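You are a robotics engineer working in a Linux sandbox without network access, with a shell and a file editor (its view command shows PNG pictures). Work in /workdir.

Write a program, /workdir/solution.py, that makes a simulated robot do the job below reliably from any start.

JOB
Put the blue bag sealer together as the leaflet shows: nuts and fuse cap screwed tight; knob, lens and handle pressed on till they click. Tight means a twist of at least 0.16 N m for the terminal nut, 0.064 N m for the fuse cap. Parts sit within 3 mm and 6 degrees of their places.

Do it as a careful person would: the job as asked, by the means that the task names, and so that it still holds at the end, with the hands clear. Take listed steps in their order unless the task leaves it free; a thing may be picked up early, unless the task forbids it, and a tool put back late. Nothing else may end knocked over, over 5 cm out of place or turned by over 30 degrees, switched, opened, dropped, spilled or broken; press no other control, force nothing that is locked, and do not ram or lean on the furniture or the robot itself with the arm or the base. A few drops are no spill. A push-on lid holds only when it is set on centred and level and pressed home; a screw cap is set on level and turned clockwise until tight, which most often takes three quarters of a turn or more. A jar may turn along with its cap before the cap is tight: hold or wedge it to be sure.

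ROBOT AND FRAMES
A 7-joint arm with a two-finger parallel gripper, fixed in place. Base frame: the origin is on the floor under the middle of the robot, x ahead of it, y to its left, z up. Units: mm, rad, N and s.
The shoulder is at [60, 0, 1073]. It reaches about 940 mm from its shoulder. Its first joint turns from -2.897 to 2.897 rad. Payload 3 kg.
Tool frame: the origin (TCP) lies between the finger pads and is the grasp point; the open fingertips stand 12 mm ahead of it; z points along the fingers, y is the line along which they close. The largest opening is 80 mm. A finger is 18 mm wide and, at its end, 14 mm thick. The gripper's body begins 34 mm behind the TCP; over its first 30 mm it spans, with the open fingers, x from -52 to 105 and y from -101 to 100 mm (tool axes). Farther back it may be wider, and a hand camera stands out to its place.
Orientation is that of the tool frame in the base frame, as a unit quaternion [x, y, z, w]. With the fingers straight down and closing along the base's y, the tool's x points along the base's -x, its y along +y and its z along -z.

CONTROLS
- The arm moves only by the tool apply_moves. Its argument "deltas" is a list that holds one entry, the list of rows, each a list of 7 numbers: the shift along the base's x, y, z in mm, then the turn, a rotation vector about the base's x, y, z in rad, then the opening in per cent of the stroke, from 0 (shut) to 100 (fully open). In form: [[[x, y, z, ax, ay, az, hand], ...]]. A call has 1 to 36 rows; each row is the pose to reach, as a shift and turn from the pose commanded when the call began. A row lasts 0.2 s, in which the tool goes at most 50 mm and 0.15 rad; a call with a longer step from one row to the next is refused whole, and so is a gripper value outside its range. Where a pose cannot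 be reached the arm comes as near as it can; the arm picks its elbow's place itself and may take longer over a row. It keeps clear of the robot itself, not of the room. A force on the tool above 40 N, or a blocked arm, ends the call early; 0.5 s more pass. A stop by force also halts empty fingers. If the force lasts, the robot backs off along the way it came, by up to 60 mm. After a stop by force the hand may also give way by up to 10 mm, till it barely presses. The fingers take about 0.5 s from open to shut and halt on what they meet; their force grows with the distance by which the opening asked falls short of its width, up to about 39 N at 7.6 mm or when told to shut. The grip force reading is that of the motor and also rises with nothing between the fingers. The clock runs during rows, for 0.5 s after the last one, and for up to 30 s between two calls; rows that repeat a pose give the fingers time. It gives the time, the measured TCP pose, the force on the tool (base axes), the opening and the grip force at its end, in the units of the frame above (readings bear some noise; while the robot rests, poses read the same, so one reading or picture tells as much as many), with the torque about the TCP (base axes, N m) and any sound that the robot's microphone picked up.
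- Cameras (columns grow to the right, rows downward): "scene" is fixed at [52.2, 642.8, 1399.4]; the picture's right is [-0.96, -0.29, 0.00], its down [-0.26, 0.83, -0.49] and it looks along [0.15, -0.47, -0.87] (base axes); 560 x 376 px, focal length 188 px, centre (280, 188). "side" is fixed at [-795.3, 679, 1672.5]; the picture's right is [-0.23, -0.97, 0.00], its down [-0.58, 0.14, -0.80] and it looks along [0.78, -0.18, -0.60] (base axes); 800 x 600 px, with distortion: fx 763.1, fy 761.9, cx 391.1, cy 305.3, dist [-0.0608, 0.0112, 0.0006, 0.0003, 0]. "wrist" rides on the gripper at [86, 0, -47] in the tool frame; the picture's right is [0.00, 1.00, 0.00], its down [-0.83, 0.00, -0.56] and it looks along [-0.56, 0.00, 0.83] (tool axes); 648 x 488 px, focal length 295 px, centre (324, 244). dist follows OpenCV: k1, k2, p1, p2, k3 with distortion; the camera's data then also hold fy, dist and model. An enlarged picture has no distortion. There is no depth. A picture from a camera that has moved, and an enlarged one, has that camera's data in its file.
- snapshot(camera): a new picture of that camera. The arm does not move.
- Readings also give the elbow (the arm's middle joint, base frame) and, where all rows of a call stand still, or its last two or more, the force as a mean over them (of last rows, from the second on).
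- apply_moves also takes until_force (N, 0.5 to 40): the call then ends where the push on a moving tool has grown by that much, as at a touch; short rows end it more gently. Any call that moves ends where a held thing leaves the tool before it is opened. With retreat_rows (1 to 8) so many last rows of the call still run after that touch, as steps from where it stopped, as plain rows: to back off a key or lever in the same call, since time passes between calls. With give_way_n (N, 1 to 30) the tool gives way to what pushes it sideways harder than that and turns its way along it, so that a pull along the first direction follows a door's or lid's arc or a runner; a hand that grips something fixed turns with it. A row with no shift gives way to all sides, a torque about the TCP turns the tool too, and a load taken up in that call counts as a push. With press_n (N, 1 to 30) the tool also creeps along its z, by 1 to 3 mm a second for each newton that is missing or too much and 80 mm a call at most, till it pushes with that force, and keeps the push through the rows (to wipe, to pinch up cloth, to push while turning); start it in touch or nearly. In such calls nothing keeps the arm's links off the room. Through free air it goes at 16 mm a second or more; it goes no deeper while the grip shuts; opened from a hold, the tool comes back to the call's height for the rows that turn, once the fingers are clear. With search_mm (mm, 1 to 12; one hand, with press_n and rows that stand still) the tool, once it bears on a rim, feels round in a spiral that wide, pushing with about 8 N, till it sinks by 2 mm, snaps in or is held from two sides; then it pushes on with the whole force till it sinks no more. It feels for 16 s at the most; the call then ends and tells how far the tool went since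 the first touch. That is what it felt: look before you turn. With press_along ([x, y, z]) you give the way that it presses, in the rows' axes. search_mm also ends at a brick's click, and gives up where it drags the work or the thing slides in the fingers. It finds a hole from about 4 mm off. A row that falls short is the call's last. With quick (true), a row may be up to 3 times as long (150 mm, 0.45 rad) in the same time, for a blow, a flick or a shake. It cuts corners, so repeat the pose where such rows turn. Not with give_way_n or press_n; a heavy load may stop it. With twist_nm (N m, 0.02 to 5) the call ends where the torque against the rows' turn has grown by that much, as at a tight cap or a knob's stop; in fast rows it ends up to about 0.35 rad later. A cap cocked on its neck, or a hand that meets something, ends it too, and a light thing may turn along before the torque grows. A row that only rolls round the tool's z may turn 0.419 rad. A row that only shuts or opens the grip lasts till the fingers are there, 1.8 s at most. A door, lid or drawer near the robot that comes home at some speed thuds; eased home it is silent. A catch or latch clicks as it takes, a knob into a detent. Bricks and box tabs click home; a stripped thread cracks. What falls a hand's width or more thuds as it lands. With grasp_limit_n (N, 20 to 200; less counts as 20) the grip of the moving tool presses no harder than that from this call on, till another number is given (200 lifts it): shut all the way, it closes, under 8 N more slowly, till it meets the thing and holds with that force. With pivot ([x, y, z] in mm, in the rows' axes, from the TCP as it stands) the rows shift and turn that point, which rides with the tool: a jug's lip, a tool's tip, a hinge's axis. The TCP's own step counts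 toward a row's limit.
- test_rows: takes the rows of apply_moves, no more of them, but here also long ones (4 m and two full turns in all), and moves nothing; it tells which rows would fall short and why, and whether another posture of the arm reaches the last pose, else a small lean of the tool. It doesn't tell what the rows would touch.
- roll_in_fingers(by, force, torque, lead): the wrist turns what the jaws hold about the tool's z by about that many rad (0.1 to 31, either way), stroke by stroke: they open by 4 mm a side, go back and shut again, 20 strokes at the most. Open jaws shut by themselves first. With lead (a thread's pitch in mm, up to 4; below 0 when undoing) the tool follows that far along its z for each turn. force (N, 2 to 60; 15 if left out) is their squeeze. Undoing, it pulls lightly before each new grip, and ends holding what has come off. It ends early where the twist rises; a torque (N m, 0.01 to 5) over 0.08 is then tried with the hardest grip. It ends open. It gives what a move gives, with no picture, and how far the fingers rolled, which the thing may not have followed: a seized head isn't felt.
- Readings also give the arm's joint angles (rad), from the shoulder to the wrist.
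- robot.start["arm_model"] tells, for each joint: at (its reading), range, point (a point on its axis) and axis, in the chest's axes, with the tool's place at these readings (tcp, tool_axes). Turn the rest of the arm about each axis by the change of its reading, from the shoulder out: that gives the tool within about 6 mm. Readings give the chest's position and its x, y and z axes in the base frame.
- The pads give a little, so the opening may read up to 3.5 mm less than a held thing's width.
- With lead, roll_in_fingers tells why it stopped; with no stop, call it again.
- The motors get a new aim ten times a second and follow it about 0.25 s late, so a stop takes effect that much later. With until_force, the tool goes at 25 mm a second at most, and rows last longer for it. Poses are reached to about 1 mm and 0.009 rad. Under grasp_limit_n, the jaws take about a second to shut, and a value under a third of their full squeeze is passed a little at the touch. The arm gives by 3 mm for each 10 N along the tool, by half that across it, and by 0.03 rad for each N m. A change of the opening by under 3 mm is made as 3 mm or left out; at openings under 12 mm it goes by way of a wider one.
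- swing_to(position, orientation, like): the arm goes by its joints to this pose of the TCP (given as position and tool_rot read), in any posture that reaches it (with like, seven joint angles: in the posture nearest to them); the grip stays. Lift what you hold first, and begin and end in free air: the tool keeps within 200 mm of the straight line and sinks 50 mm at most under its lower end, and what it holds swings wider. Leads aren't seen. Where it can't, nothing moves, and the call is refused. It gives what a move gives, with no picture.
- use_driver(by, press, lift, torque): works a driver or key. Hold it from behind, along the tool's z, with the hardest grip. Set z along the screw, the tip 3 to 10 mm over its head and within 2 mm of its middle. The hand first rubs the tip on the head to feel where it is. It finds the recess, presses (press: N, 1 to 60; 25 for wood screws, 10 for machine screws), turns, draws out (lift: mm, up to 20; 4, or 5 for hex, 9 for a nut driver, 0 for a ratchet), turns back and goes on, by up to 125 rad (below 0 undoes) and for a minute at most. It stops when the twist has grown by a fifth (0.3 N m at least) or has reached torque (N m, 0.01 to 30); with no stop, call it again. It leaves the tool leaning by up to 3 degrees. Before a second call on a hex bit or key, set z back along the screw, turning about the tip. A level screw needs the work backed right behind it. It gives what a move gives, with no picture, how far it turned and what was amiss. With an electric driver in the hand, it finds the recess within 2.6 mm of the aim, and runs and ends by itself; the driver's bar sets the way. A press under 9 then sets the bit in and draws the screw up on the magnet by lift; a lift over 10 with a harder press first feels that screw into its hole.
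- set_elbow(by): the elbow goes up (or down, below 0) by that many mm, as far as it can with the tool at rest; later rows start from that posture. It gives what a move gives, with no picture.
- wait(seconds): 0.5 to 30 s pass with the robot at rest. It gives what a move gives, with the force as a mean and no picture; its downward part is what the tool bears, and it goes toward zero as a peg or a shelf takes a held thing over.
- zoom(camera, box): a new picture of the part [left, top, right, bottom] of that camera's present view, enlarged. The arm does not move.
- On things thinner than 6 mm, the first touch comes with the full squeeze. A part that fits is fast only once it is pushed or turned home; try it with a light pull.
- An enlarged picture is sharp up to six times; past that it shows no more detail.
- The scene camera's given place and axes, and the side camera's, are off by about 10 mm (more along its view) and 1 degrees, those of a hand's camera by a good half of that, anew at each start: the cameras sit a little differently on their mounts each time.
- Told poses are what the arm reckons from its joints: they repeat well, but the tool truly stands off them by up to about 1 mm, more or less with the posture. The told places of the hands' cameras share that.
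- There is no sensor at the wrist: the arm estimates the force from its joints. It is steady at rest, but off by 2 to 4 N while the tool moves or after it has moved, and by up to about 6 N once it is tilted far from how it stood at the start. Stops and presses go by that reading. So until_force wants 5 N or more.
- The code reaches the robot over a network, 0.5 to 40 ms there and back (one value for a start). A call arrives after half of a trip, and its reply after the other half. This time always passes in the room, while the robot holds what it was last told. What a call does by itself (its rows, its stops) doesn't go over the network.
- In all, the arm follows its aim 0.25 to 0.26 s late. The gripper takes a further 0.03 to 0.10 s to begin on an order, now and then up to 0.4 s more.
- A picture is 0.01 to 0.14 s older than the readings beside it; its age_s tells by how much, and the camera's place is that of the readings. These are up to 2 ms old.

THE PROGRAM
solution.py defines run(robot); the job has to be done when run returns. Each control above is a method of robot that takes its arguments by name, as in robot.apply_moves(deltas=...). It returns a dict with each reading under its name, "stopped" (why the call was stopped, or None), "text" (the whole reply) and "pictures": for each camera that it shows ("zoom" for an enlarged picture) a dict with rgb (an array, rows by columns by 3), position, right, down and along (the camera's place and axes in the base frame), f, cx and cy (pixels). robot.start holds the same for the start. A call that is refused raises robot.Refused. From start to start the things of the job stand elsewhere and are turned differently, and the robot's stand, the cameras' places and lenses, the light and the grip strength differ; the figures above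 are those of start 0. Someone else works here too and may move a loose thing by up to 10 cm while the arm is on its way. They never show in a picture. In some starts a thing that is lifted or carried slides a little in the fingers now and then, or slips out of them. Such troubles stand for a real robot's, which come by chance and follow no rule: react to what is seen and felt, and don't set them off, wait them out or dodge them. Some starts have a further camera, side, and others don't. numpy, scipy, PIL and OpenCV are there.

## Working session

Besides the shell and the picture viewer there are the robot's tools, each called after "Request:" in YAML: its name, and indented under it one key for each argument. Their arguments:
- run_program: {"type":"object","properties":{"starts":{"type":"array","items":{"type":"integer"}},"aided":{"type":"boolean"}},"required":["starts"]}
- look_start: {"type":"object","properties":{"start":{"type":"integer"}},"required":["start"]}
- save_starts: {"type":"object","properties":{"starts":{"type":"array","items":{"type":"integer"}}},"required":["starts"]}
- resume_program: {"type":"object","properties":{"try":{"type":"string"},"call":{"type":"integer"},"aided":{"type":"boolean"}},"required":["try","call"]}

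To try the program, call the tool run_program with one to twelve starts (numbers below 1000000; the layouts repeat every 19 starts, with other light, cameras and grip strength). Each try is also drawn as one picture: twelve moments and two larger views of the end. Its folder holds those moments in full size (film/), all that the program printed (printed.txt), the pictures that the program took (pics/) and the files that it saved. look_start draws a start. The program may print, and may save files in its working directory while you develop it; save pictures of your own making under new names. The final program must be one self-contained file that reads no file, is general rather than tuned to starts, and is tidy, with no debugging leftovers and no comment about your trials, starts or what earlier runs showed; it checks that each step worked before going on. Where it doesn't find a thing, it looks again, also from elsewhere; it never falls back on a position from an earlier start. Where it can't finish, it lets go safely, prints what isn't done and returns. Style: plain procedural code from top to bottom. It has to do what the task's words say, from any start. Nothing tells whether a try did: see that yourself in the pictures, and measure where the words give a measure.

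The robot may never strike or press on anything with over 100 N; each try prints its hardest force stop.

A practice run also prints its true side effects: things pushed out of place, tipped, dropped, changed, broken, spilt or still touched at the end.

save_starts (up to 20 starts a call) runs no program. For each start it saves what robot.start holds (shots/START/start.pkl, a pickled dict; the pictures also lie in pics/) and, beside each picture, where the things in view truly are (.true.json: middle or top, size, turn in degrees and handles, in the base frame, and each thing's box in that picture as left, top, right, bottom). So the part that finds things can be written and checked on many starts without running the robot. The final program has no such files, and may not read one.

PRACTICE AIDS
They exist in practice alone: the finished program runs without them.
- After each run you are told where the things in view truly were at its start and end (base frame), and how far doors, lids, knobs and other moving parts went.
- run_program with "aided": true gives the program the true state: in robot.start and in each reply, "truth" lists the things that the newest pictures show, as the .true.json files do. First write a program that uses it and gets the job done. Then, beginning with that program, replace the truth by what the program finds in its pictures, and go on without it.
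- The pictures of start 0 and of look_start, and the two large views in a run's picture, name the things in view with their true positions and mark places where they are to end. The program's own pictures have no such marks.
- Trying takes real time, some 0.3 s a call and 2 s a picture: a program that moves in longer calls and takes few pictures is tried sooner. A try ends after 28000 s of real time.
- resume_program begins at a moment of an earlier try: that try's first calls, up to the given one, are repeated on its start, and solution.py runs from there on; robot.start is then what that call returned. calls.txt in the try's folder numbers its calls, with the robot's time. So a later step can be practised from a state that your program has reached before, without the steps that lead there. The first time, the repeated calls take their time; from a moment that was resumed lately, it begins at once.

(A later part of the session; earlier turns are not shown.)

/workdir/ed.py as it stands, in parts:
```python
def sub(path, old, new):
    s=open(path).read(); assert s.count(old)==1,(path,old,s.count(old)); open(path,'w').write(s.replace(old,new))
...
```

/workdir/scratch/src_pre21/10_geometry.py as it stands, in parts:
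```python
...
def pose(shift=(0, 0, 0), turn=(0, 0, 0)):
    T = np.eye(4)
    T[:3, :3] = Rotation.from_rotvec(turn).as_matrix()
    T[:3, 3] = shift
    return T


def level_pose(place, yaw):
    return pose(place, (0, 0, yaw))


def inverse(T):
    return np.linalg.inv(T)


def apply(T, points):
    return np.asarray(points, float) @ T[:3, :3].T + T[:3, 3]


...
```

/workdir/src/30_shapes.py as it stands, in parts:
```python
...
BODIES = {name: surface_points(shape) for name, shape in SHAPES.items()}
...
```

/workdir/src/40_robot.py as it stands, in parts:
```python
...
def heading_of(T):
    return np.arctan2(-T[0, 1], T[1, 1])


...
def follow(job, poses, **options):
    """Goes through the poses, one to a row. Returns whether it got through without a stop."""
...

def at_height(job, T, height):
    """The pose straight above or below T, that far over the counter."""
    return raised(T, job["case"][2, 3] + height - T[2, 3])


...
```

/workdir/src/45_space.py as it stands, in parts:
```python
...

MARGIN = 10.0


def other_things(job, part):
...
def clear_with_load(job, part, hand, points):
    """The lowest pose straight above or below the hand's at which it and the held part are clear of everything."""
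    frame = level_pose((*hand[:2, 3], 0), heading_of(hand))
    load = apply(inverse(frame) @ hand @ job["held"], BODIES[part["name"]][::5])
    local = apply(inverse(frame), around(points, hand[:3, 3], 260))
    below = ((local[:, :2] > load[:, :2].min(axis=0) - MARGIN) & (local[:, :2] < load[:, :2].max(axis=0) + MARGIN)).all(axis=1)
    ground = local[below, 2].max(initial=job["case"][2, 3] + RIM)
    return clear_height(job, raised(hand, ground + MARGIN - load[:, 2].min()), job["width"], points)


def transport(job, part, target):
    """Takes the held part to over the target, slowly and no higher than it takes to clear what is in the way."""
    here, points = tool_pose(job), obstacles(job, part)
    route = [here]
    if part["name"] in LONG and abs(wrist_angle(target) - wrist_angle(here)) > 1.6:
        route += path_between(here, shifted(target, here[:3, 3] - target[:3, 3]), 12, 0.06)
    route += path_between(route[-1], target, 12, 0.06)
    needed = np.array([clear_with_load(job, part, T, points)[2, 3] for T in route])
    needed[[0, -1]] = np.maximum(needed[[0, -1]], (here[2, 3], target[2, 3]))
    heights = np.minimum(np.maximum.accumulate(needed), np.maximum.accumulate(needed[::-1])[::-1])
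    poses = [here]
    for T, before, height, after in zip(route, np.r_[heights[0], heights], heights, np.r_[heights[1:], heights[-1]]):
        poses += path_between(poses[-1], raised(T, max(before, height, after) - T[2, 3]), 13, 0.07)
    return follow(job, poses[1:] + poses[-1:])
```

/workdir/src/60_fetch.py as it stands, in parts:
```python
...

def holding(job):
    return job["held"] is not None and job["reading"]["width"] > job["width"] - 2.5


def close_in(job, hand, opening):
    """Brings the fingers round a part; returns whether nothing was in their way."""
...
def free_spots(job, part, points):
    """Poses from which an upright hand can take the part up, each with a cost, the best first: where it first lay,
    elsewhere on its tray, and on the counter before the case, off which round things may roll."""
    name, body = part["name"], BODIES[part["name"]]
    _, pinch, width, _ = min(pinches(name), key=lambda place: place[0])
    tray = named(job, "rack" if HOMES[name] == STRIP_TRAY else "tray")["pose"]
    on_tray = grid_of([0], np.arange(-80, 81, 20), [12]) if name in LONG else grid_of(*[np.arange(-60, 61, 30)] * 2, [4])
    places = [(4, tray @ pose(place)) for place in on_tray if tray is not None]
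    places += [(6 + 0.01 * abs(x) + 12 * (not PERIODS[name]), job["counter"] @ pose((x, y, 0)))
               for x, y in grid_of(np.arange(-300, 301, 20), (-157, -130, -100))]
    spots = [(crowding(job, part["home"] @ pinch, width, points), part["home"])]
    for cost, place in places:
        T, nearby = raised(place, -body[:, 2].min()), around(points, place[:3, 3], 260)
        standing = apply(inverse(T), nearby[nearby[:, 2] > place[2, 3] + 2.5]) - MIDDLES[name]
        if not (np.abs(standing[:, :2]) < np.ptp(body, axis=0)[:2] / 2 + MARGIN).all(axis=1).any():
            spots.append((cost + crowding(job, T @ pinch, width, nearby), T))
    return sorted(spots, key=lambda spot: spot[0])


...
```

```bash
cd /workdir && cat > /tmp/e1.py <<'EOF'
from ed import *
sub("src/45_space.py", '''    """The lowest pose straight above or below the hand's at which it and the held part are clear of everything."""
    frame = level_pose((*hand[:2, 3], 0), heading_of(hand))
    load = apply(inverse(frame) @ hand @ job["held"], BODIES[part["name"]][::5])
''', '''    """The lowest pose straight above or below the hand's at which it and the held part are clear of everything,
    even if the part should sag in the fingers."""
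    frame = level_pose((*hand[:2, 3], 0), heading_of(hand))
    load = apply(inverse(frame) @ hand @ job["held"], BODIES[part["name"]][::5])
    load[:, 2] -= SAG * np.hypot(*load[:, :2].T)
''')
sub("src/45_space.py", "MARGIN = 10.0\n", "MARGIN = 10.0\nSAG = 0.12\n")
sub("src/45_space.py", '''    """Takes the held part to over the target, slowly and no higher than it takes to clear what is in the way."""
''', '''    """Takes the held part to over the target, slowly and no higher than it takes to clear what is in the way.
    Returns whether it got there with the part in the fingers."""
''')
sub("src/45_space.py", '''    return follow(job, poses[1:] + poses[-1:])
''', '''    legs = [poses[first:first + 9] for first in range(1, len(poses), 9)]
    return all(follow(job, leg + leg[-1:]) and holding(job) for leg in legs)
''')
sub("src/60_fetch.py", '''def holding(job):
    return job["held"] is not None and job["reading"]["width"] > job["width"] - 2.5


''', '')
sub("src/40_robot.py", '''def at_height(job, T, height):''', '''def holding(job):
    return job["held"] is not None and job["reading"]["width"] > job["width"] - 2.5


def at_height(job, T, height):''')
sub("src/60_fetch.py", '''    places = [(4, tray @ pose(place)) for place in on_tray if tray is not None]
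''', '''    places = [(4, tray @ pose(place)) for place in on_tray if tray is not None and name != "arm"]
''')
EOF
./py /tmp/e1.py && cat dev/common.py | head -120 && cat build.sh res.sh
```

```text
# ======== DEV ========
import pickle,time,os,sys,traceback,re
np.set_printoptions(suppress=True,linewidth=200,precision=1)
NAME={'blue sealer case':'case','insulating bar':'bar','heating element':'element','clamp rail':'rail','strip cover':'cover','ceramic fuse':'fuse','blue pressure arm':'arm','hinge pin':'pin','terminal nut':'nut','fuse cap':'cap','timer knob':'knob','lamp lens':'lens','arm handle':'handle','knob tray':'tray'}
DEV=dict(n=0,views=[],fits=[],job=None,truth=None,log=open('dev.txt','w'),base=0,t0=time.time())
def say(*a,**k): print(*a,file=DEV['log'],flush=True,**k)
class Spy:
    def __init__(s,r): s.r=r; s.start=r.start; s.Refused=r.Refused
    def __getattr__(s,k):
        f=getattr(s.r,k)
        def g(**a):
            o=f(**a); DEV['n']+=1
            if DEV['n']>DEV.get('calls',1400) or time.time()-DEV['t0']>DEV.get('limit',2400): raise RuntimeError('dev guard')
            if o.get('truth') is not None: DEV['truth']=o['truth']
            if k not in('snapshot','zoom'):
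                opt={x:y for x,y in a.items() if x!='deltas'}
                txt=[l for l in o['text'].split('\n') if not l.split(':')[0].strip() in('t','position','tool_rot','wrist_force','ft_torque','width','finger_force','joint angles','elbow','mean force','chest position','chest axes',"joints allow a turn about the tool's z of",'truth','','stops so far')]
                if k!='apply_moves' or o['stopped'] or txt or DEV.get('all'):
                    j=DEV['job']; p=apply(inverse(j['case']),o['position']) if j and j.get('case') is not None and 'position' in o else ''
                    t=' '.join(txt).replace("the force on the tool changed by as much as was asked; the commanded pose now lies on the row's line, as far along as the tool got",'touch')
                    say('  #%d'%DEV['n'],k[:5],opt,p,'F',o.get('wrist_force'),'w',o.get('width'),'|',t[:420])
            return o
        return g
_take=take_view
def take_view(job):
    v=_take(job); v['n']=DEV['n']; DEV['last']=v
    w={k:x for k,x in v.items() if k not in('tones','colours','free','rgb')}; w['rgb']=cv2.imencode('.jpg',v['rgb'],[1,95,cv2.IMWRITE_JPEG_SAMPLING_FACTOR,cv2.IMWRITE_JPEG_SAMPLING_FACTOR_444])[1].tobytes(); w['truth']=DEV['truth']; DEV['views'].append(w)
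    return v
_fit=fit
def fit(shape,start,views,*a,**k):
    T,q=_fit(shape,start,views,*a,**k)
    nm=[n for n in SHAPES if SHAPES[n] is shape]
    DEV['fits'].append((nm[0] if nm else '?',T,q,[v['n'] for v in views],[([n for n in SHAPES if SHAPES[n] is s][0],P) for s,P in k.get('screens',())],sys._getframe(3 if sys._getframe(1).f_code.co_name=='<listcomp>' else 1).f_code.co_name))
    return T,q
def rel(T,ref):
    if T is None or ref is None: return 'None'
    D=inverse(ref)@T; return '%s %s'%(D[:3,3],(turn_of(D)*1000).round(0).astype(int))
def shares(k): return ' '.join('%.2f'%f[2] for f in DEV['fits'][k:])
def truth(job,*names):
    tr=DEV['truth']
    if tr is None: return
    for t in tr:
        if NAME.get(t['name']) in names:
            say('   TRUE',t['name'],apply(inverse(job['case']),t['centre']),'yaw',round(t['yaw']-np.degrees(yaw_of(job['case']))),'tilt',t['tilt'],np.array(t['foot_top_z'])-702)
def save_state(job,tag):
    if not os.path.exists('overview.pkl'): pickle.dump([{k:x for k,x in v.items() if k not in('tones','colours','free')} for v in job['overview']],open('overview.pkl','wb'))
    pickle.dump({k:v for k,v in job.items() if k not in('robot','reading','overview')},open('state_%s.pkl'%tag,'wb')); say('== state',tag,'after call',DEV['n'],'t',job['reading']['t'],'real',int(time.time()-DEV['t0']))
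def dump():
    pickle.dump(dict(views=DEV['views'],fits=DEV['fits'],job={k:v for k,v in DEV['job'].items() if k not in('robot','reading','overview')}),open('log.pkl','wb'))
def resume(robot,path,call=0):
    robot=Spy(robot); job=pickle.load(open('/workdir/runs/'+path,'rb')); job.update(robot=robot,reading=robot.start); DEV['job']=job; DEV['n']=call
    for t in job['things']: t.setdefault('set_downs',0); t.setdefault('jammed',False)
    job['overview']=pickle.load(open('/workdir/runs/'+path.split('/')[0]+'/overview.pkl','rb'))
    for v in job['overview']: v.update(tones=tones_of(v['rgb']),colours=colours_of(v['rgb']))
    set_mount(job['overview'],job['mount']); return job
def wrapf(name,before=None,after=None):
    f=globals()[name]
    def g(job,*a,**k):
        c=before(job,*a) if before else None
        k0=len(DEV['fits']); r=f(job,*a,**k)
        if after: after(job,r,c,k0,*a)
        return r
    globals()[name]=g
wrapf('see_held',lambda j,*a:j['held'].copy(),lambda j,r,c,k,p,v:say('   held#%d'%v['n'],r,shares(k),rel(j['held'],c),'w',j['reading']['width']))
wrapf('see_case',lambda j,*a:j['case'].copy(),lambda j,r,c,k,v,*a:say('   case#%d'%v['n'],r,shares(k),rel(j['case'],c)))
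wrapf('look_closely',lambda j,p,v:p['pose'].copy(),lambda j,r,c,k,p,v:say('   look#%d'%v[-1]['n'],r,shares(k),rel(p['pose'],c),'at',rel(p['pose'],j['case'])))
wrapf('grip_part',None,lambda j,r,c,k,p:say('  grip',r,'w',j['reading']['width'],'force',j['reading']['finger_force'],'at',rel(tool_pose(j),j['case']).split(']')[0],'heading %.2f'%wrap(heading_of(tool_pose(j))-yaw_of(j['case'])),'wrist %.2f'%wrist_angle(tool_pose(j))))
wrapf('inspect',None,lambda j,r,c,k,p:(say('  INSPECT',p['name'],r,shares(k),rel(p['pose'],j['case']@p['seat'])),truth(j,p['name'])))
wrapf('see_at_seat',None,lambda j,r,c,k,p:say('   seat#%d'%DEV['n'],None if r is None else round(r,1),shares(k),rel(p['pose'],j['case']@p['seat'])))
def grip_text(j,p,r):
    h=p['pose']@r['hand']; o=min(80,r['width']+ROOM)
    return '%s %s cost %.0f lean/roll %.2f %.2f pitch %.2f head %.2f swing %.1f gap %.1f low %.1f'%(r['hand'][:3,3],'direct' if r['direct'] else '!! REGRASP',r['cost'],np.arctan2(r['held'][0,2],-r['held'][2,2]),(r['widest']-r['width']-.6)*2/r['width'],np.arcsin(h[2,0]),wrap(heading_of(h)-yaw_of(j['case'])),r['swing'],clearance(h,o,obstacles(j,p),r['width']-4),lowest_point(h,o)-j['case'][2,3])
wrapf('choose_grip',lambda j,p:time.time(),lambda j,r,c,k,p:say('   choice',grip_text(j,p,r) if r else '!! NONE','%.1fs'%(time.time()-c)))
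wrapf('hunt_round',lambda j,*a:time.time(),lambda j,r,c,k,p,v,s,rad:say('   hunt',[x['n'] for x in v],s,int(rad),'-> %.2f'%r[1],rel(r[0],j['case']),'slant %.2f'%slant_of(p['name'],r[0][2,:3]),'%.1fs'%(time.time()-c)))
wrapf('set_down',None,lambda j,r,c,k,p:say('  !! SET_DOWN at',apply(inverse(j['case']),tool_pose(j)[:3,3]),'hand z',tool_pose(j)[2,:3].round(2).tolist(),'slant %.2f'%slant_of(p['name'],(tool_pose(j)@j['held'])[2,:3]),'low %.1f'%(apply(tool_pose(j)@j['held'],BODIES[p['name']])[:,2].min()-j['case'][2,3])))
wrapf('transport',lambda j,p,t:time.time(),lambda j,r,c,k,p,t:say('   transport',r,apply(inverse(j['case']),tool_pose(j)[:3,3]),'%.1fs'%(time.time()-c)))
wrapf('set_on',None,lambda j,r,c,k,p:say('  set_on',r,off_seat(j,p,tool_pose(j)@j['held'])))
wrapf('look_for',lambda j,p:say('  !! LOOK_FOR',p['label']),lambda j,r,c,k,p:(say('  found',rel(p['pose'],j['case'])),truth(j,p['name'])))
wrapf('look_for_case',lambda j:say('  !! LOOK_FOR_CASE'))
wrapf('spot_loose_things',None,lambda j,r,c,k,v:say('  spotted',[(t['name'],None if t['pose'] is None else (*apply(inverse(j['case']),t['pose'][:3,3]).round().astype(int).tolist(),round(float(wrap(yaw_of(t['pose'])-yaw_of(j['case']))),2))) for t in j['things'] if not t['done']]))
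wrapf('fit_part',lambda j,p:(save_state(j,str([q is p for q in j['parts']].index(True))),say('##',p['label'])))
_new=new_job
def new_job(robot):
    DEV['job']=_new(Spy(robot)); return DEV['job']
_run=run
def run(robot):
    try: _run(robot)
    except Exception: say(traceback.format_exc()); raise
    finally: dump()
wrapf('see_arm',None,lambda j,r,c,k,v,s:say('   arm#%d'%v['n'],shares(k),rel(named(j,'arm')['pose'],j['case']@named(j,'arm')['seat'])))
wrapf('settle_rail',lambda j,p:say('  !! SETTLE_RAIL'))
wrapf('shove',lambda j,p:p['pose'].copy(),lambda j,r,c,k,p:say('  !! SHOVE',r,apply(inverse(j['case']),c[:3,3]),apply(inverse(j['case']),p['pose'][:3,3])))
wrapf('tray_stays',None,lambda j,r,c,k,p:say('   !! tray#%d'%DEV['n'],r,shares(k),rel(named(j,'tray')['pose'],j['case']),[(t['name'],t['foot_top_z'],apply(inverse(j['case']),t['centre']).round().tolist()) for t in DEV['truth'] or [] if t['name'] in('knob tray','timer knob','hinge pin')]))
wrapf('turn_over',None,lambda j,r,c,k,p:say('  !! TURN_OVER at',apply(inverse(j['case']),tool_pose(j)[:3,3]),'hand z',tool_pose(j)[2,:3].round(2).tolist(),'w',j['reading']['width'],j['reading']['stopped']))
#!/bin/bash
# usage: build.sh [dev files]  -> solution.py
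cd /workdir; cat $(ls src/*.py | sort) "$@" > solution.py; python3 -m py_compile solution.py
#!/bin/bash
# usage: res.sh RUN_DIR STATE [number of parts]  -> builds a resume program, prints the call
cd /workdir; call=$(grep "== state $2 after" runs/$1/dev.txt | awk '{print $6}')
cat > dev/res.py <<F

def run(robot):
    job=resume(robot,'$1/state_$2.pkl',$call); DEV.update(calls=$call+900,limit=1500)
    k=0
    for l in open('/workdir/runs/$1/dev.txt'):
        m=re.match(r'== state (\S+) after',l)
        if m and m[1].isdigit(): k=int(m[1])
        if m and m[1]=='$2': break
    try:
        if job['held'] is not None: give_up_hold(job,job['parts'][k])
        for part in job['parts'][k:k+${3:-1}]: fit_part(job,part)
        if job['parts'][-1]['done']: centre_arm(job)
        print('DONE')
    except Trouble as t: say('TROUBLE',t); print('TROUBLE',t)
    except Exception: say(traceback.format_exc()); raise
    finally: dump()
F
./build.sh dev/common.py dev/res.py; echo call $call
```

```bash
cd /workdir && ./build.sh dev/common.py
```

```text
(no output)
```

Request:
run_program:
  starts: [129,134,135,136,137,138,139,140,141,142,143,144]
  aided: true

```text
start 129: the program ran to its end; ended at 1237 s after 522 calls; force stops 0; side effects: none; picture: runs/042_start129/film.png
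truly, at the start (base frame, mm): blue sealer case middle [393.0, 467.0, 757.0], turned -51.0 degrees; insulating bar middle [61.0, 637.0, 718.0], turned -48.0 degrees; heating element middle [93.0, 665.0, 715.0], turned -48.0 degrees; clamp rail middle [159.0, 723.0, 718.0], turned -48.0 degrees; clamp rail middle [189.0, 750.0, 718.0], turned -48.0 degrees; strip cover middle [126.0, 694.0, 719.0], turned -48.0 degrees; blue pressure arm middle [278.0, 401.0, 724.0], turned -41.0 degrees; hinge pin middle [686.0, 211.0, 720.0], turned -37.0 degrees; terminal nut middle [529.0, 245.0, 712.0], turned 105.0 degrees; terminal nut middle [649.0, 161.0, 712.0], turned 136.0 degrees; fuse cap middle [600.0, 333.0, 719.0], turned 48.0 degrees; timer knob middle [570.0, 191.0, 714.0], turned 141.0 degrees; lamp lens middle [601.0, 143.0, 713.0], turned 61.0 degrees; arm handle middle [638.0, 253.0, 716.0], turned -41.0 degrees; strip tray middle [124.0, 693.0, 708.0], turned -48.0 degrees
truly, at the end (base frame, mm): blue sealer case middle [392.0, 466.0, 757.0], turned -51.0 degrees; insulating bar middle [423.0, 447.0, 766.0], turned -51.0 degrees; heating element middle [424.0, 447.0, 771.0], turned -51.0 degrees; clamp rail middle [407.0, 433.0, 766.0], turned -51.0 degrees; clamp rail middle [441.0, 461.0, 766.0], turned -51.0 degrees; strip cover middle [424.0, 446.0, 768.0], turned -51.0 degrees; blue pressure arm middle [402.0, 474.0, 795.0], turned -51.0 degrees; hinge pin middle [312.0, 579.0, 797.0], turned -50.0 degrees; terminal nut middle [354.0, 532.0, 778.0], turned -27.0 degrees; terminal nut middle [493.0, 362.0, 778.0], turned 79.0 degrees; fuse cap middle [326.0, 490.0, 784.0], turned 47.0 degrees; timer knob middle [387.0, 416.0, 773.0], turned 111.0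 degrees; lamp lens middle [437.0, 354.0, 771.0], turned 37.0 degrees; arm handle middle [471.0, 389.0, 817.0], turned -50.0 degrees; bag sealer leaflet middle [712.0, 469.0, 841.0], turned -46.0 degrees; knob tray middle [605.0, 204.0, 712.0], turned -37.0 degrees
The sealer is put together.

start 134: the program ran to its end; ended at 1198 s after 514 calls; force stops 1, the hardest at 40 N; side effects: none; picture: runs/042_start134/film.png
truly, at the start (base frame, mm): blue sealer case middle [518.0, 445.0, 757.0], turned -45.0 degrees; insulating bar middle [171.0, 577.0, 718.0], turned -49.0 degrees; heating element middle [202.0, 604.0, 715.0], turned -49.0 degrees; clamp rail middle [269.0, 662.0, 718.0], turned -49.0 degrees; clamp rail middle [299.0, 688.0, 718.0], turned -49.0 degrees; strip cover middle [236.0, 633.0, 719.0], turned -49.0 degrees; ceramic fuse middle [681.0, 91.0, 722.0], turned -42.0 degrees; blue pressure arm middle [429.0, 342.0, 724.0], turned -48.0 degrees; hinge pin middle [764.0, 184.0, 720.0], turned -42.0 degrees; terminal nut middle [712.0, 104.0, 712.0], turned 72.0 degrees; terminal nut middle [652.0, 108.0, 712.0], turned 161.0 degrees; fuse cap middle [633.0, 231.0, 719.0], turned 14.0 degrees; timer knob middle [671.0, 178.0, 714.0], turned -42.0 degrees; lamp lens middle [820.0, 164.0, 709.0], turned 154.0 degrees; arm handle middle [693.0, 258.0, 716.0], turned -42.0 degrees; knob tray middle [683.0, 184.0, 712.0], turned -42.0 degrees
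truly, at the end (base frame, mm): blue sealer case middle [517.0, 444.0, 757.0], turned -45.0 degrees; insulating bar middle [550.0, 429.0, 766.0], turned -45.0 degrees; heating element middle [550.0, 428.0, 771.0], turned -45.0 degrees; clamp rail middle [534.0, 413.0, 766.0], turned -45.0 degrees; clamp rail middle [565.0, 443.0, 766.0], turned -45.0 degrees; strip cover middle [549.0, 428.0, 768.0], turned -45.0 degrees; blue pressure arm middle [525.0, 453.0, 795.0], turned -45.0 degrees; hinge pin middle [426.0, 548.0, 797.0], turned -45.0 degrees; terminal nut middle [628.0, 350.0, 778.0], turned 99.0 degrees; terminal nut middle [472.0, 505.0, 778.0], turned 52.0 degrees; fuse cap middle [449.0, 461.0, 784.0], turned -32.0 degrees; timer knob middle [516.0, 394.0, 773.0], turned -72.0 degrees; lamp lens middle [573.0, 337.0, 771.0], turned 64.0 degrees; arm handle middle [604.0, 375.0, 817.0], turned -45.0 degrees; bag sealer leaflet middle [810.0, 426.0, 841.0], turned -43.0 degrees; knob tray middle [683.0, 184.0, 712.0], turned -42.0 degrees
The sealer is put together.

start 135: the program ran to its end; ended at 1272 s after 524 calls; force stops 0; side effects: none; picture: runs/042_start135/film.png
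truly, at the start (base frame, mm): blue sealer case middle [486.0, 357.0, 757.0], turned -44.0 degrees; insulating bar middle [127.0, 502.0, 718.0], turned -49.0 degrees; heating element middle [158.0, 529.0, 715.0], turned -49.0 degrees; clamp rail middle [224.0, 588.0, 718.0], turned -49.0 degrees; clamp rail middle [254.0, 614.0, 718.0], turned -49.0 degrees; strip cover middle [191.0, 559.0, 719.0], turned -49.0 degrees; ceramic fuse middle [665.0, -17.0, 722.0], turned -45.0 degrees; blue pressure arm middle [407.0, 260.0, 724.0], turned -54.0 degrees; hinge pin middle [753.0, 71.0, 720.0], turned -45.0 degrees; terminal nut middle [714.0, 105.0, 712.0], turned 157.0 degrees; terminal nut middle [639.0, 10.0, 712.0], turned -9.0 degrees; fuse cap middle [686.0, -39.0, 719.0], turned 148.0 degrees; timer knob middle [676.0, 62.0, 714.0], turned 13.0 degrees; lamp lens middle [628.0, 90.0, 713.0], turned 53.0 degrees; arm handle middle [673.0, 175.0, 716.0], turned -132.0 degrees; icing crumb middle [560.0, 581.0, 942.0], turned -45.0 degrees
truly, at the end (base frame, mm): blue sealer case middle [484.0, 357.0, 757.0], turned -45.0 degrees; insulating bar middle [517.0, 341.0, 766.0], turned -44.0 degrees; heating element middle [517.0, 341.0, 771.0], turned -44.0 degrees; clamp rail middle [533.0, 356.0, 766.0], turned -45.0 degrees; clamp rail middle [502.0, 325.0, 766.0], turned -45.0 degrees; strip cover middle [516.0, 341.0, 768.0], turned -45.0 degrees; blue pressure arm middle [493.0, 366.0, 795.0], turned -45.0 degrees; hinge pin middle [392.0, 461.0, 797.0], turned -44.0 degrees; terminal nut middle [439.0, 418.0, 778.0], turned 99.0 degrees; terminal nut middle [596.0, 264.0, 778.0], turned -83.0 degrees; fuse cap middle [416.0, 374.0, 784.0], turned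 54.0 degrees; timer knob middle [484.0, 307.0, 773.0], turned -17.0 degrees; lamp lens middle [541.0, 251.0, 771.0], turned 23.0 degrees; arm handle middle [571.0, 289.0, 817.0], turned -45.0 degrees; bag sealer leaflet middle [779.0, 324.0, 841.0], turned -43.0 degrees; icing crumb middle [560.0, 581.0, 942.0], turned -45.0 degrees
The sealer is put together.

start 136: the program ran to its end; ended at 1189 s after 504 calls; force stops 0; side effects: none; picture: runs/042_start136/film.png
truly, at the start (base frame, mm): blue sealer case middle [489.0, 492.0, 757.0], turned -46.0 degrees; insulating bar middle [129.0, 640.0, 718.0], turned -44.0 degrees; heating element middle [158.0, 670.0, 715.0], turned -44.0 degrees; clamp rail middle [220.0, 733.0, 718.0], turned -44.0 degrees; clamp rail middle [247.0, 762.0, 718.0], turned -44.0 degrees; strip cover middle [189.0, 701.0, 719.0], turned -44.0 degrees; ceramic fuse middle [650.0, 142.0, 722.0], turned -46.0 degrees; blue pressure arm middle [360.0, 430.0, 724.0], turned -52.0 degrees; hinge pin middle [741.0, 228.0, 720.0], turned -46.0 degrees; terminal nut middle [560.0, 229.0, 712.0], turned -46.0 degrees; terminal nut middle [690.0, 183.0, 712.0], turned -23.0 degrees; fuse cap middle [602.0, 299.0, 719.0], turned 146.0 degrees; timer knob middle [641.0, 212.0, 714.0], turned 114.0 degrees; lamp lens middle [503.0, 242.0, 709.0], turned -147.0 degrees; arm handle middle [675.0, 307.0, 716.0], turned -46.0 degrees; knob tray middle [659.0, 234.0, 712.0], turned -46.0 degrees
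truly, at the end (base frame, mm): blue sealer case middle [487.0, 491.0, 757.0], turned -46.0 degrees; insulating bar middle [519.0, 474.0, 766.0], turned -46.0 degrees; heating element middle [520.0, 473.0, 771.0], turned -46.0 degrees; clamp rail middle [504.0, 458.0, 766.0], turned -46.0 degrees; clamp rail middle [536.0, 488.0, 766.0], turned -46.0 degrees; strip cover middle [519.0, 474.0, 768.0], turned -47.0 degrees; blue pressure arm middle [496.0, 499.0, 795.0], turned -46.0 degrees; hinge pin middle [399.0, 597.0, 797.0], turned -46.0 degrees; terminal nut middle [595.0, 394.0, 778.0], turned -102.0 degrees; terminal nut middle [443.0, 553.0, 778.0], turned -80.0 degrees; fuse cap middle [419.0, 509.0, 784.0], turned 55.0 degrees; timer knob middle [485.0, 440.0, 773.0], turned 81.0 degrees; lamp lens middle [540.0, 382.0, 771.0], turned 122.0 degrees; arm handle middle [572.0, 420.0, 817.0], turned -47.0 degrees; bag sealer leaflet middle [777.0, 456.0, 841.0], turned -46.0 degrees; knob tray middle [660.0, 234.0, 712.0], turned -46.0 degrees
The sealer is put together.

start 137: the program ran to its end; ended at 1263 s after 544 calls; force stops 0; side effects: none; picture: runs/042_start137/film.png
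truly, at the start (base frame, mm): blue sealer case middle [511.0, 451.0, 757.0], turned -39.0 degrees; insulating bar middle [169.0, 574.0, 718.0], turned -44.0 degrees; heating element middle [198.0, 604.0, 715.0], turned -44.0 degrees; clamp rail middle [259.0, 667.0, 718.0], turned -44.0 degrees; clamp rail middle [287.0, 696.0, 718.0], turned -44.0 degrees; strip cover middle [228.0, 636.0, 719.0], turned -44.0 degrees; ceramic fuse middle [683.0, 102.0, 722.0], turned -41.0 degrees; blue pressure arm middle [429.0, 349.0, 724.0], turned -45.0 degrees; hinge pin middle [764.0, 196.0, 720.0], turned -41.0 degrees; terminal nut middle [585.0, 180.0, 712.0], turned -41.0 degrees; terminal nut middle [630.0, 141.0, 712.0], turned -41.0 degrees; fuse cap middle [626.0, 228.0, 719.0], turned -41.0 degrees; timer knob middle [665.0, 175.0, 714.0], turned -68.0 degrees; lamp lens middle [728.0, 114.0, 713.0], turned -26.0 degrees; arm handle middle [692.0, 269.0, 716.0], turned -41.0 degrees
truly, at the end (base frame, mm): blue sealer case middle [512.0, 451.0, 757.0], turned -40.0 degrees; insulating bar middle [547.0, 438.0, 766.0], turned -39.0 degrees; heating element middle [547.0, 438.0, 771.0], turned -39.0 degrees; clamp rail middle [534.0, 421.0, 766.0], turned -40.0 degrees; clamp rail middle [561.0, 455.0, 766.0], turned -39.0 degrees; strip cover middle [547.0, 437.0, 768.0], turned -40.0 degrees; ceramic fuse middle [443.0, 461.0, 778.0], turned -70.0 degrees; blue pressure arm middle [520.0, 460.0, 795.0], turned -39.0 degrees; hinge pin middle [412.0, 546.0, 797.0], turned -39.0 degrees; terminal nut middle [632.0, 368.0, 778.0], turned -100.0 degrees; terminal nut middle [462.0, 508.0, 778.0], turned -99.0 degrees; fuse cap middle [443.0, 461.0, 784.0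], turned -71.0 degrees; timer knob middle [516.0, 401.0, 773.0], turned -96.0 degrees; lamp lens middle [578.0, 350.0, 771.0], turned -116.0 degrees; arm handle middle [606.0, 391.0, 817.0], turned -40.0 degrees; bag sealer leaflet middle [821.0, 427.0, 841.0], turned -46.0 degrees
The sealer is put together.

start 138: the program ran to its end; ended at 1220 s after 524 calls; force stops 0; side effects: none; picture: runs/042_start138/film.png
truly, at the start (base frame, mm): blue sealer case middle [506.0, 383.0, 757.0], turned -47.0 degrees; insulating bar middle [181.0, 513.0, 718.0], turned -45.0 degrees; heating element middle [211.0, 543.0, 715.0], turned -45.0 degrees; clamp rail middle [273.0, 605.0, 718.0], turned -45.0 degrees; clamp rail middle [301.0, 634.0, 718.0], turned -45.0 degrees; strip cover middle [242.0, 574.0, 719.0], turned -45.0 degrees; ceramic fuse middle [665.0, 30.0, 722.0], turned -50.0 degrees; blue pressure arm middle [397.0, 290.0, 724.0], turned -39.0 degrees; hinge pin middle [760.0, 110.0, 720.0], turned -50.0 degrees; terminal nut middle [593.0, 115.0, 712.0], turned -107.0 degrees; terminal nut middle [672.0, 131.0, 712.0], turned 161.0 degrees; fuse cap middle [687.0, 67.0, 719.0], turned 91.0 degrees; timer knob middle [748.0, 152.0, 714.0], turned -56.0 degrees; lamp lens middle [668.0, -10.0, 713.0], turned 88.0 degrees; arm handle middle [699.0, 193.0, 716.0], turned -50.0 degrees; knob tray middle [679.0, 121.0, 712.0], turned -50.0 degrees
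truly, at the end (base frame, mm): blue sealer case middle [505.0, 381.0, 757.0], turned -47.0 degrees; insulating bar middle [537.0, 364.0, 766.0], turned -47.0 degrees; heating element middle [536.0, 364.0, 771.0], turned -47.0 degrees; clamp rail middle [522.0, 349.0, 766.0], turned -47.0 degrees; clamp rail middle [553.0, 379.0, 766.0], turned -47.0 degrees; strip cover middle [536.0, 364.0, 768.0], turned -47.0 degrees; ceramic fuse middle [437.0, 401.0, 778.0], turned -79.0 degrees; blue pressure arm middle [514.0, 390.0, 795.0], turned -47.0 degrees; hinge pin middle [417.0, 489.0, 797.0], turned -47.0 degrees; terminal nut middle [612.0, 284.0, 778.0], turned -166.0 degrees; terminal nut middle [462.0, 444.0, 778.0], turned 103.0 degrees; fuse cap middle [437.0, 401.0, 784.0], turned 61.0 degrees; timer knob middle [502.0, 331.0, 773.0], turned -116.0 degrees; lamp lens middle [557.0, 273.0, 771.0], turned 63.0 degrees; arm handle middle [589.0, 310.0, 817.0], turned -47.0 degrees; bag sealer leaflet middle [806.0, 353.0, 841.0], turned -45.0 degrees
The sealer is put together.

start 139: the program ran to its end; ended at 1207 s after 514 calls; force stops 0; side effects: none; picture: runs/042_start139/film.png
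truly, at the start (base frame, mm): blue sealer case middle [436.0, 500.0, 757.0], turned -46.0 degrees; insulating bar middle [88.0, 685.0, 718.0], turned -43.0 degrees; heating element middle [117.0, 715.0, 715.0], turned -43.0 degrees; clamp rail middle [177.0, 779.0, 718.0], turned -43.0 degrees; clamp rail middle [204.0, 808.0, 718.0], turned -43.0 degrees; strip cover middle [147.0, 747.0, 719.0], turned -43.0 degrees; ceramic fuse middle [631.0, 162.0, 722.0], turned -39.0 degrees; blue pressure arm middle [370.0, 412.0, 724.0], turned -43.0 degrees; hinge pin middle [709.0, 259.0, 720.0], turned -39.0 degrees; terminal nut middle [677.0, 192.0, 712.0], turned 92.0 degrees; terminal nut middle [520.0, 176.0, 708.0], turned -96.0 degrees; fuse cap middle [570.0, 286.0, 719.0], turned -39.0 degrees; timer knob middle [617.0, 248.0, 714.0], turned -39.0 degrees; lamp lens middle [660.0, 155.0, 713.0], turned 37.0 degrees; arm handle middle [651.0, 314.0, 716.0], turned 103.0 degrees
truly, at the end (base frame, mm): blue sealer case middle [434.0, 498.0, 757.0], turned -47.0 degrees; insulating bar middle [467.0, 480.0, 766.0], turned -47.0 degrees; heating element middle [467.0, 481.0, 771.0], turned -47.0 degrees; clamp rail middle [451.0, 466.0, 766.0], turned -47.0 degrees; clamp rail middle [482.0, 495.0, 766.0], turned -47.0 degrees; strip cover middle [466.0, 480.0, 768.0], turned -47.0 degrees; blue pressure arm middle [442.0, 506.0, 795.0], turned -47.0 degrees; hinge pin middle [346.0, 606.0, 797.0], turned -47.0 degrees; terminal nut middle [391.0, 561.0, 778.0], turned -11.0 degrees; terminal nut middle [542.0, 401.0, 778.0], turned -137.0 degrees; fuse cap middle [366.0, 518.0, 784.0], turned -54.0 degrees; timer knob middle [431.0, 448.0, 773.0], turned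 -68.0 degrees; lamp lens middle [486.0, 390.0, 771.0], turned -56.0 degrees; arm handle middle [518.0, 426.0, 817.0], turned 132.0 degrees; bag sealer leaflet middle [735.0, 495.0, 841.0], turned -45.0 degrees; knob tray middle [628.0, 254.0, 712.0], turned -39.0 degrees
The sealer is put together.

start 140: the program ran to its end; ended at 1260 s after 548 calls; force stops 0; side effects: none; picture: runs/042_start140/film.png
truly, at the start (base frame, mm): blue sealer case middle [455.0, 535.0, 757.0], turned -45.0 degrees; insulating bar middle [82.0, 671.0, 718.0], turned -49.0 degrees; heating element middle [113.0, 699.0, 715.0], turned -49.0 degrees; clamp rail middle [180.0, 757.0, 718.0], turned -49.0 degrees; clamp rail middle [210.0, 783.0, 718.0], turned -49.0 degrees; strip cover middle [147.0, 728.0, 719.0], turned -49.0 degrees; blue pressure arm middle [388.0, 401.0, 724.0], turned -36.0 degrees; hinge pin middle [730.0, 229.0, 720.0], turned -43.0 degrees; terminal nut middle [550.0, 220.0, 712.0], turned -43.0 degrees; terminal nut middle [585.0, 166.0, 712.0], turned -179.0 degrees; fuse cap middle [593.0, 266.0, 719.0], turned -43.0 degrees; timer knob middle [637.0, 225.0, 714.0], turned -43.0 degrees; lamp lens middle [602.0, 351.0, 709.0], turned 157.0 degrees; arm handle middle [660.0, 304.0, 716.0], turned -43.0 degrees; strip tray middle [145.0, 727.0, 708.0], turned -49.0 degrees
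truly, at the end (base frame, mm): blue sealer case middle [455.0, 534.0, 757.0], turned -45.0 degrees; insulating bar middle [489.0, 518.0, 766.0], turned -45.0 degrees; heating element middle [488.0, 519.0, 771.0], turned -45.0 degrees; clamp rail middle [473.0, 502.0, 766.0], turned -45.0 degrees; clamp rail middle [504.0, 533.0, 766.0], turned -45.0 degrees; strip cover middle [488.0, 517.0, 768.0], turned -45.0 degrees; blue pressure arm middle [464.0, 543.0, 795.0], turned -45.0 degrees; hinge pin middle [364.0, 638.0, 797.0], turned -44.0 degrees; terminal nut middle [566.0, 441.0, 778.0], turned -98.0 degrees; terminal nut middle [410.0, 596.0, 778.0], turned 121.0 degrees; fuse cap middle [387.0, 551.0, 784.0], turned -72.0 degrees; timer knob middle [455.0, 484.0, 773.0], turned -66.0 degrees; lamp lens middle [511.0, 428.0, 771.0], turned 68.0 degrees; arm handle middle [542.0, 466.0, 817.0], turned -45.0 degrees; bag sealer leaflet middle [743.0, 496.0, 841.0], turned -43.0 degrees; broken biscuit middle [507.0, 779.0, 944.0], turned -45.0 degrees
The sealer is put together.

start 141: the program ran to its end; ended at 1250 s after 544 calls; force stops 0; side effects: none; picture: runs/042_start141/film.png
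truly, at the start (base frame, mm): blue sealer case middle [440.0, 517.0, 757.0], turned -43.0 degrees; insulating bar middle [106.0, 653.0, 718.0], turned -40.0 degrees; heating element middle [133.0, 685.0, 715.0], turned -40.0 degrees; clamp rail middle [190.0, 752.0, 718.0], turned -40.0 degrees; clamp rail middle [215.0, 783.0, 718.0], turned -40.0 degrees; strip cover middle [161.0, 719.0, 719.0], turned -40.0 degrees; blue pressure arm middle [368.0, 407.0, 724.0], turned -38.0 degrees; hinge pin middle [700.0, 261.0, 720.0], turned -45.0 degrees; terminal nut middle [509.0, 193.0, 708.0], turned 33.0 degrees; terminal nut middle [573.0, 182.0, 712.0], turned 22.0 degrees; fuse cap middle [530.0, 236.0, 719.0], turned -37.0 degrees; timer knob middle [607.0, 260.0, 714.0], turned -45.0 degrees; lamp lens middle [622.0, 107.0, 709.0], turned 126.0 degrees; arm handle middle [633.0, 339.0, 716.0], turned -45.0 degrees; strip tray middle [160.0, 717.0, 708.0], turned -40.0 degrees
truly, at the end (base frame, mm): blue sealer case middle [437.0, 515.0, 757.0], turned -43.0 degrees; insulating bar middle [471.0, 499.0, 766.0], turned -43.0 degrees; heating element middle [471.0, 499.0, 771.0], turned -43.0 degrees; clamp rail middle [456.0, 484.0, 766.0], turned -43.0 degrees; clamp rail middle [485.0, 515.0, 766.0], turned -43.0 degrees; strip cover middle [471.0, 499.0, 768.0], turned -43.0 degrees; blue pressure arm middle [445.0, 523.0, 795.0], turned -43.0 degrees; hinge pin middle [342.0, 615.0, 797.0], turned -42.0 degrees; terminal nut middle [552.0, 425.0, 778.0], turned 4.0 degrees; terminal nut middle [390.0, 574.0, 778.0], turned 22.0 degrees; fuse cap middle [368.0, 529.0, 784.0], turned -67.0 degrees; timer knob middle [438.0, 465.0, 773.0], turned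 -74.0 degrees; lamp lens middle [497.0, 410.0, 771.0], turned 55.0 degrees; arm handle middle [525.0, 448.0, 817.0], turned -42.0 degrees; bag sealer leaflet middle [742.0, 502.0, 841.0], turned -45.0 degrees; knob tray middle [619.0, 265.0, 712.0], turned -45.0 degrees
The sealer is put together.

start 142: the program ran to its end; ended at 1287 s after 526 calls; force stops 0; side effects: none; picture: runs/042_start142/film.png
truly, at the start (base frame, mm): blue sealer case middle [485.0, 487.0, 757.0], turned -44.0 degrees; insulating bar middle [124.0, 639.0, 718.0], turned -47.0 degrees; heating element middle [155.0, 667.0, 715.0], turned -47.0 degrees; clamp rail middle [220.0, 727.0, 718.0], turned -47.0 degrees; clamp rail middle [250.0, 754.0, 718.0], turned -47.0 degrees; strip cover middle [188.0, 697.0, 719.0], turned -47.0 degrees; ceramic fuse middle [647.0, 138.0, 722.0], turned -45.0 degrees; blue pressure arm middle [381.0, 401.0, 724.0], turned -56.0 degrees; hinge pin middle [735.0, 226.0, 720.0], turned -45.0 degrees; terminal nut middle [568.0, 244.0, 712.0], turned -148.0 degrees; terminal nut middle [598.0, 180.0, 712.0], turned -45.0 degrees; fuse cap middle [550.0, 195.0, 719.0], turned -151.0 degrees; timer knob middle [642.0, 225.0, 714.0], turned -45.0 degrees; lamp lens middle [699.0, 112.0, 709.0], turned -174.0 degrees; arm handle middle [671.0, 316.0, 716.0], turned -14.0 degrees
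truly, at the end (base frame, mm): blue sealer case middle [485.0, 485.0, 757.0], turned -44.0 degrees; insulating bar middle [519.0, 470.0, 766.0], turned -44.0 degrees; heating element middle [519.0, 470.0, 771.0], turned -43.0 degrees; clamp rail middle [503.0, 454.0, 766.0], turned -44.0 degrees; clamp rail middle [534.0, 486.0, 766.0], turned -44.0 degrees; strip cover middle [518.0, 469.0, 768.0], turned -44.0 degrees; blue pressure arm middle [493.0, 495.0, 795.0], turned -43.0 degrees; hinge pin middle [392.0, 587.0, 797.0], turned -43.0 degrees; terminal nut middle [439.0, 546.0, 778.0], turned 137.0 degrees; terminal nut middle [598.0, 394.0, 778.0], turned -132.0 degrees; fuse cap middle [417.0, 501.0, 784.0], turned -151.0 degrees; timer knob middle [485.0, 435.0, 773.0], turned -74.0 degrees; lamp lens middle [543.0, 380.0, 771.0], turned 95.0 degrees; arm handle middle [573.0, 419.0, 817.0], turned -45.0 degrees; bag sealer leaflet middle [771.0, 459.0, 841.0], turned -45.0 degrees; knob tray middle [656.0, 230.0, 712.0], turned -45.0 degrees
The sealer is put together.

start 143: the program ran to its end; ended at 1243 s after 497 calls; force stops 0; side effects: none; picture: runs/042_start143/film.png
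truly, at the start (base frame, mm): blue sealer case middle [412.0, 410.0, 757.0], turned -45.0 degrees; insulating bar middle [85.0, 552.0, 718.0], turned -45.0 degrees; heating element middle [115.0, 582.0, 715.0], turned -45.0 degrees; clamp rail middle [177.0, 644.0, 718.0], turned -45.0 degrees; clamp rail middle [206.0, 673.0, 718.0], turned -45.0 degrees; strip cover middle [146.0, 613.0, 719.0], turned -45.0 degrees; ceramic fuse middle [569.0, 61.0, 722.0], turned -46.0 degrees; blue pressure arm middle [297.0, 313.0, 724.0], turned 119.0 degrees; hinge pin middle [659.0, 147.0, 720.0], turned -46.0 degrees; terminal nut middle [407.0, 149.0, 708.0], turned -76.0 degrees; terminal nut middle [482.0, 133.0, 712.0], turned 110.0 degrees; fuse cap middle [525.0, 70.0, 719.0], turned 9.0 degrees; timer knob middle [535.0, 152.0, 714.0], turned 132.0 degrees; lamp lens middle [590.0, 130.0, 713.0], turned 72.0 degrees; arm handle middle [593.0, 226.0, 716.0], turned -46.0 degrees; knob tray middle [578.0, 153.0, 712.0], turned -46.0 degrees
truly, at the end (base frame, mm): blue sealer case middle [409.0, 409.0, 757.0], turned -45.0 degrees; insulating bar middle [443.0, 393.0, 766.0], turned -45.0 degrees; heating element middle [443.0, 393.0, 771.0], turned -44.0 degrees; clamp rail middle [427.0, 377.0, 766.0], turned -45.0 degrees; clamp rail middle [458.0, 409.0, 766.0], turned -44.0 degrees; strip cover middle [443.0, 393.0, 768.0], turned -44.0 degrees; blue pressure arm middle [417.0, 417.0, 795.0], turned -44.0 degrees; hinge pin middle [316.0, 512.0, 797.0], turned -44.0 degrees; terminal nut middle [521.0, 316.0, 778.0], turned -54.0 degrees; terminal nut middle [364.0, 470.0, 778.0], turned 52.0 degrees; fuse cap middle [341.0, 426.0, 784.0], turned 9.0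 degrees; timer knob middle [408.0, 359.0, 773.0], turned 103.0 degrees; lamp lens middle [465.0, 303.0, 771.0], turned 58.0 degrees; arm handle middle [496.0, 340.0, 817.0], turned -45.0 degrees; bag sealer leaflet middle [700.0, 389.0, 841.0], turned -45.0 degrees; knob tray middle [578.0, 153.0, 712.0], turned -46.0 degrees
The sealer is put together.

start 144: the program ran to its end; ended at 1212 s after 514 calls; force stops 0; side effects: none; picture: runs/042_start144/film.png
truly, at the start (base frame, mm): blue sealer case middle [389.0, 399.0, 757.0], turned -41.0 degrees; insulating bar middle [65.0, 555.0, 718.0], turned -38.0 degrees; heating element middle [91.0, 588.0, 715.0], turned -38.0 degrees; clamp rail middle [145.0, 657.0, 718.0], turned -38.0 degrees; clamp rail middle [170.0, 688.0, 718.0], turned -38.0 degrees; strip cover middle [118.0, 622.0, 719.0], turned -38.0 degrees; ceramic fuse middle [559.0, 67.0, 722.0], turned -44.0 degrees; blue pressure arm middle [319.0, 302.0, 724.0], turned -42.0 degrees; hinge pin middle [647.0, 155.0, 720.0], turned -44.0 degrees; terminal nut middle [535.0, 203.0, 712.0], turned -83.0 degrees; terminal nut middle [509.0, 109.0, 712.0], turned -44.0 degrees; fuse cap middle [552.0, 127.0, 719.0], turned 29.0 degrees; timer knob middle [573.0, 169.0, 714.0], turned -125.0 degrees; lamp lens middle [621.0, 88.0, 713.0], turned -67.0 degrees; arm handle middle [579.0, 232.0, 716.0], turned -44.0 degrees; serving spoon middle [519.0, 663.0, 982.0], turned 86.0 degrees
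truly, at the end (base frame, mm): blue sealer case middle [387.0, 398.0, 757.0], turned -42.0 degrees; insulating bar middle [422.0, 384.0, 766.0], turned -42.0 degrees; heating element middle [421.0, 384.0, 771.0], turned -42.0 degrees; clamp rail middle [436.0, 400.0, 766.0], turned -42.0 degrees; clamp rail middle [407.0, 367.0, 766.0], turned -42.0 degrees; strip cover middle [422.0, 384.0, 768.0], turned -42.0 degrees; ceramic fuse middle [318.0, 412.0, 778.0], turned -73.0 degrees; blue pressure arm middle [395.0, 407.0, 795.0], turned -41.0 degrees; hinge pin middle [290.0, 497.0, 797.0], turned -41.0 degrees; terminal nut middle [339.0, 457.0, 778.0], turned -140.0 degrees; terminal nut middle [504.0, 311.0, 778.0], turned -103.0 degrees; fuse cap middle [318.0, 411.0, 784.0], turned -1.0 degrees; timer knob middle [389.0, 348.0, 773.0], turned -156.0 degrees; lamp lens middle [449.0, 295.0, 771.0], turned -159.0 degrees; arm handle middle [477.0, 334.0, 817.0], turned -41.0 degrees; bag sealer leaflet middle [700.0, 389.0, 841.0], turned -45.0 degrees
The sealer is put together.
```

```bash
cd /workdir; grep -n '!!' runs/042_start*/dev.txt | cut -c1-220; echo; grep -n -i 'force on the tool\|above 40\|blocked' runs/042_start134/dev.txt | cut -c1-300 | head
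```

```text
runs/042_start129/dev.txt:283:   choice [30.  0. 31.] !! REGRASP cost 42 lean/roll -0.00 0.22 pitch -0.00 head -2.97 swing 0.0 gap 4.4 low 10.8 1.1s
runs/042_start129/dev.txt:285:   choice [30.  0. 31.] !! REGRASP cost 42 lean/roll -0.00 0.22 pitch -0.00 head -2.97 swing 0.0 gap 4.3 low 10.8 0.3s
runs/042_start129/dev.txt:292:  !! SET_DOWN at [  27.2 -157.1   31.8] hand z [-0.0, -0.0, -1.0] slant 0.00 low 1.0
runs/042_start134/dev.txt:275:   choice [20.  0. 31.] !! REGRASP cost 41 lean/roll -0.00 0.22 pitch -0.00 head 3.08 swing 0.0 gap 10.2 low 10.8 0.4s
runs/042_start134/dev.txt:277:   choice [20.  0. 31.] !! REGRASP cost 41 lean/roll -0.00 0.22 pitch -0.00 head 3.08 swing 0.0 gap 10.2 low 10.8 0.6s
runs/042_start134/dev.txt:284:  !! SET_DOWN at [  20.  -154.6   32. ] hand z [-0.0, 0.0, -1.0] slant 0.00 low 1.0
runs/042_start135/dev.txt:273:   choice [20.  0. 31.] !! REGRASP cost 41 lean/roll -0.00 0.22 pitch 0.00 head 2.98 swing 0.0 gap 8.1 low 11.1 0.3s
runs/042_start135/dev.txt:275:   choice [20.  0. 31.] !! REGRASP cost 41 lean/roll -0.00 0.22 pitch 0.00 head 2.98 swing 0.0 gap 8.1 low 11.1 0.5s
runs/042_start135/dev.txt:280:  !! SET_DOWN at [  22.5 -156.    34.3] hand z [0.0, 0.01, -1.0] slant 0.02 low -0.6
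runs/042_start136/dev.txt:269:   choice [30. -0. 33.] !! REGRASP cost 41 lean/roll -0.00 0.12 pitch -0.00 head 3.04 swing 0.0 gap 3.3 low 16.3 0.3s
runs/042_start136/dev.txt:271:   choice [30. -0. 33.] !! REGRASP cost 41 lean/roll -0.00 0.12 pitch -0.00 head 3.04 swing 0.0 gap 3.3 low 16.3 0.5s
runs/042_start136/dev.txt:276:  !! SET_DOWN at [  30.9 -155.4   36.2] hand z [0.01, 0.0, -1.0] slant 0.02 low -0.0
runs/042_start137/dev.txt:276:   choice [20.  0. 31.] !! REGRASP cost 41 lean/roll -0.00 0.22 pitch -0.00 head 3.05 swing 0.0 gap 10.1 low 11.1 0.3s
runs/042_start137/dev.txt:278:   choice [20.  0. 31.] !! REGRASP cost 41 lean/roll -0.00 0.22 pitch -0.00 head 3.05 swing 0.0 gap 9.8 low 11.1 0.5s
runs/042_start137/dev.txt:284:  !! SET_DOWN at [  18.5 -157.8   32. ] hand z [-0.0, -0.0, -1.0] slant 0.00 low 0.9
runs/042_start137/dev.txt:306:  !! LOOK_FOR hinge pin
runs/042_start139/dev.txt:278:   choice [20.  0. 31.] !! REGRASP cost 42 lean/roll -0.00 0.22 pitch -0.00 head -3.07 swing 0.0 gap 3.2 low 10.8 0.5s
runs/042_start139/dev.txt:280:   choice [20.  0. 31.] !! REGRASP cost 42 lean/roll -0.00 0.22 pitch -0.00 head -3.07 swing 0.0 gap 3.3 low 10.8 0.4s
runs/042_start139/dev.txt:285:  !! SET_DOWN at [  21.3 -154.7   33.8] hand z [-0.0, -0.0, -1.0] slant 0.01 low -0.4
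runs/042_start140/dev.txt:53:  !! LOOK_FOR terminal nut by the hinge
runs/042_start140/dev.txt:287:   choice [20. -0. 33.] !! REGRASP cost 41 lean/roll -0.00 0.12 pitch 0.00 head -3.00 swing 0.0 gap 3.4 low 16.2 0.4s
runs/042_start140/dev.txt:289:   choice [20. -0. 33.] !! REGRASP cost 41 lean/roll -0.00 0.12 pitch 0.00 head -3.00 swing 0.0 gap 3.4 low 16.2 0.5s
runs/042_start140/dev.txt:294:  !! SET_DOWN at [  19.7 -155.9   37.5] hand z [-0.0, -0.0, -1.0] slant 0.03 low -0.6
runs/042_start141/dev.txt:299:   choice [20.  0. 31.] !! REGRASP cost 42 lean/roll -0.00 0.22 pitch 0.00 head -3.06 swing 0.0 gap 7.8 low 11.1 0.7s
runs/042_start141/dev.txt:301:   choice [20.  0. 31.] !! REGRASP cost 42 lean/roll -0.00 0.22 pitch 0.00 head -3.06 swing 0.0 gap 8.0 low 11.1 0.9s
runs/042_start141/dev.txt:307:  !! SET_DOWN at [  21.  -154.5   32.3] hand z [-0.0, 0.0, -1.0] slant 0.01 low 0.7
runs/042_start142/dev.txt:275:   choice [20. -0. 33.] !! REGRASP cost 41 lean/roll -0.00 0.12 pitch -0.00 head 2.92 swing 0.0 gap 3.3 low 16.3 1.2s
runs/042_start142/dev.txt:277:   choice [20. -0. 33.] !! REGRASP cost 41 lean/roll -0.00 0.12 pitch -0.00 head 2.92 swing 0.0 gap 3.2 low 16.2 0.4s
runs/042_start142/dev.txt:282:  !! SET_DOWN at [  17.7 -155.6   37.7] hand z [0.0, -0.0, -1.0] slant 0.02 low -0.8
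runs/042_start144/dev.txt:275:   choice [20.  0. 31.] !! REGRASP cost 41 lean/roll -0.00 0.22 pitch 0.00 head 3.13 swing 0.0 gap 6.3 low 11.0 0.4s
runs/042_start144/dev.txt:277:   choice [20.  0. 31.] !! REGRASP cost 41 lean/roll -0.00 0.22 pitch 0.00 head 3.13 swing 0.0 gap 6.3 low 11.0 0.4s
runs/042_start144/dev.txt:282:  !! SET_DOWN at [  21.1 -155.8   34.5] hand z [-0.0, -0.0, -1.0] slant 0.01 low -0.2

48:  #76 apply {} [64.3 11.9 80.1] F [0.2, 0.7, 1.5] w 12.8 | stopped in row 1: the force on the tool passed its limit at 40 N (the readings are from after the stop); the commanded pose is now the measured one
```

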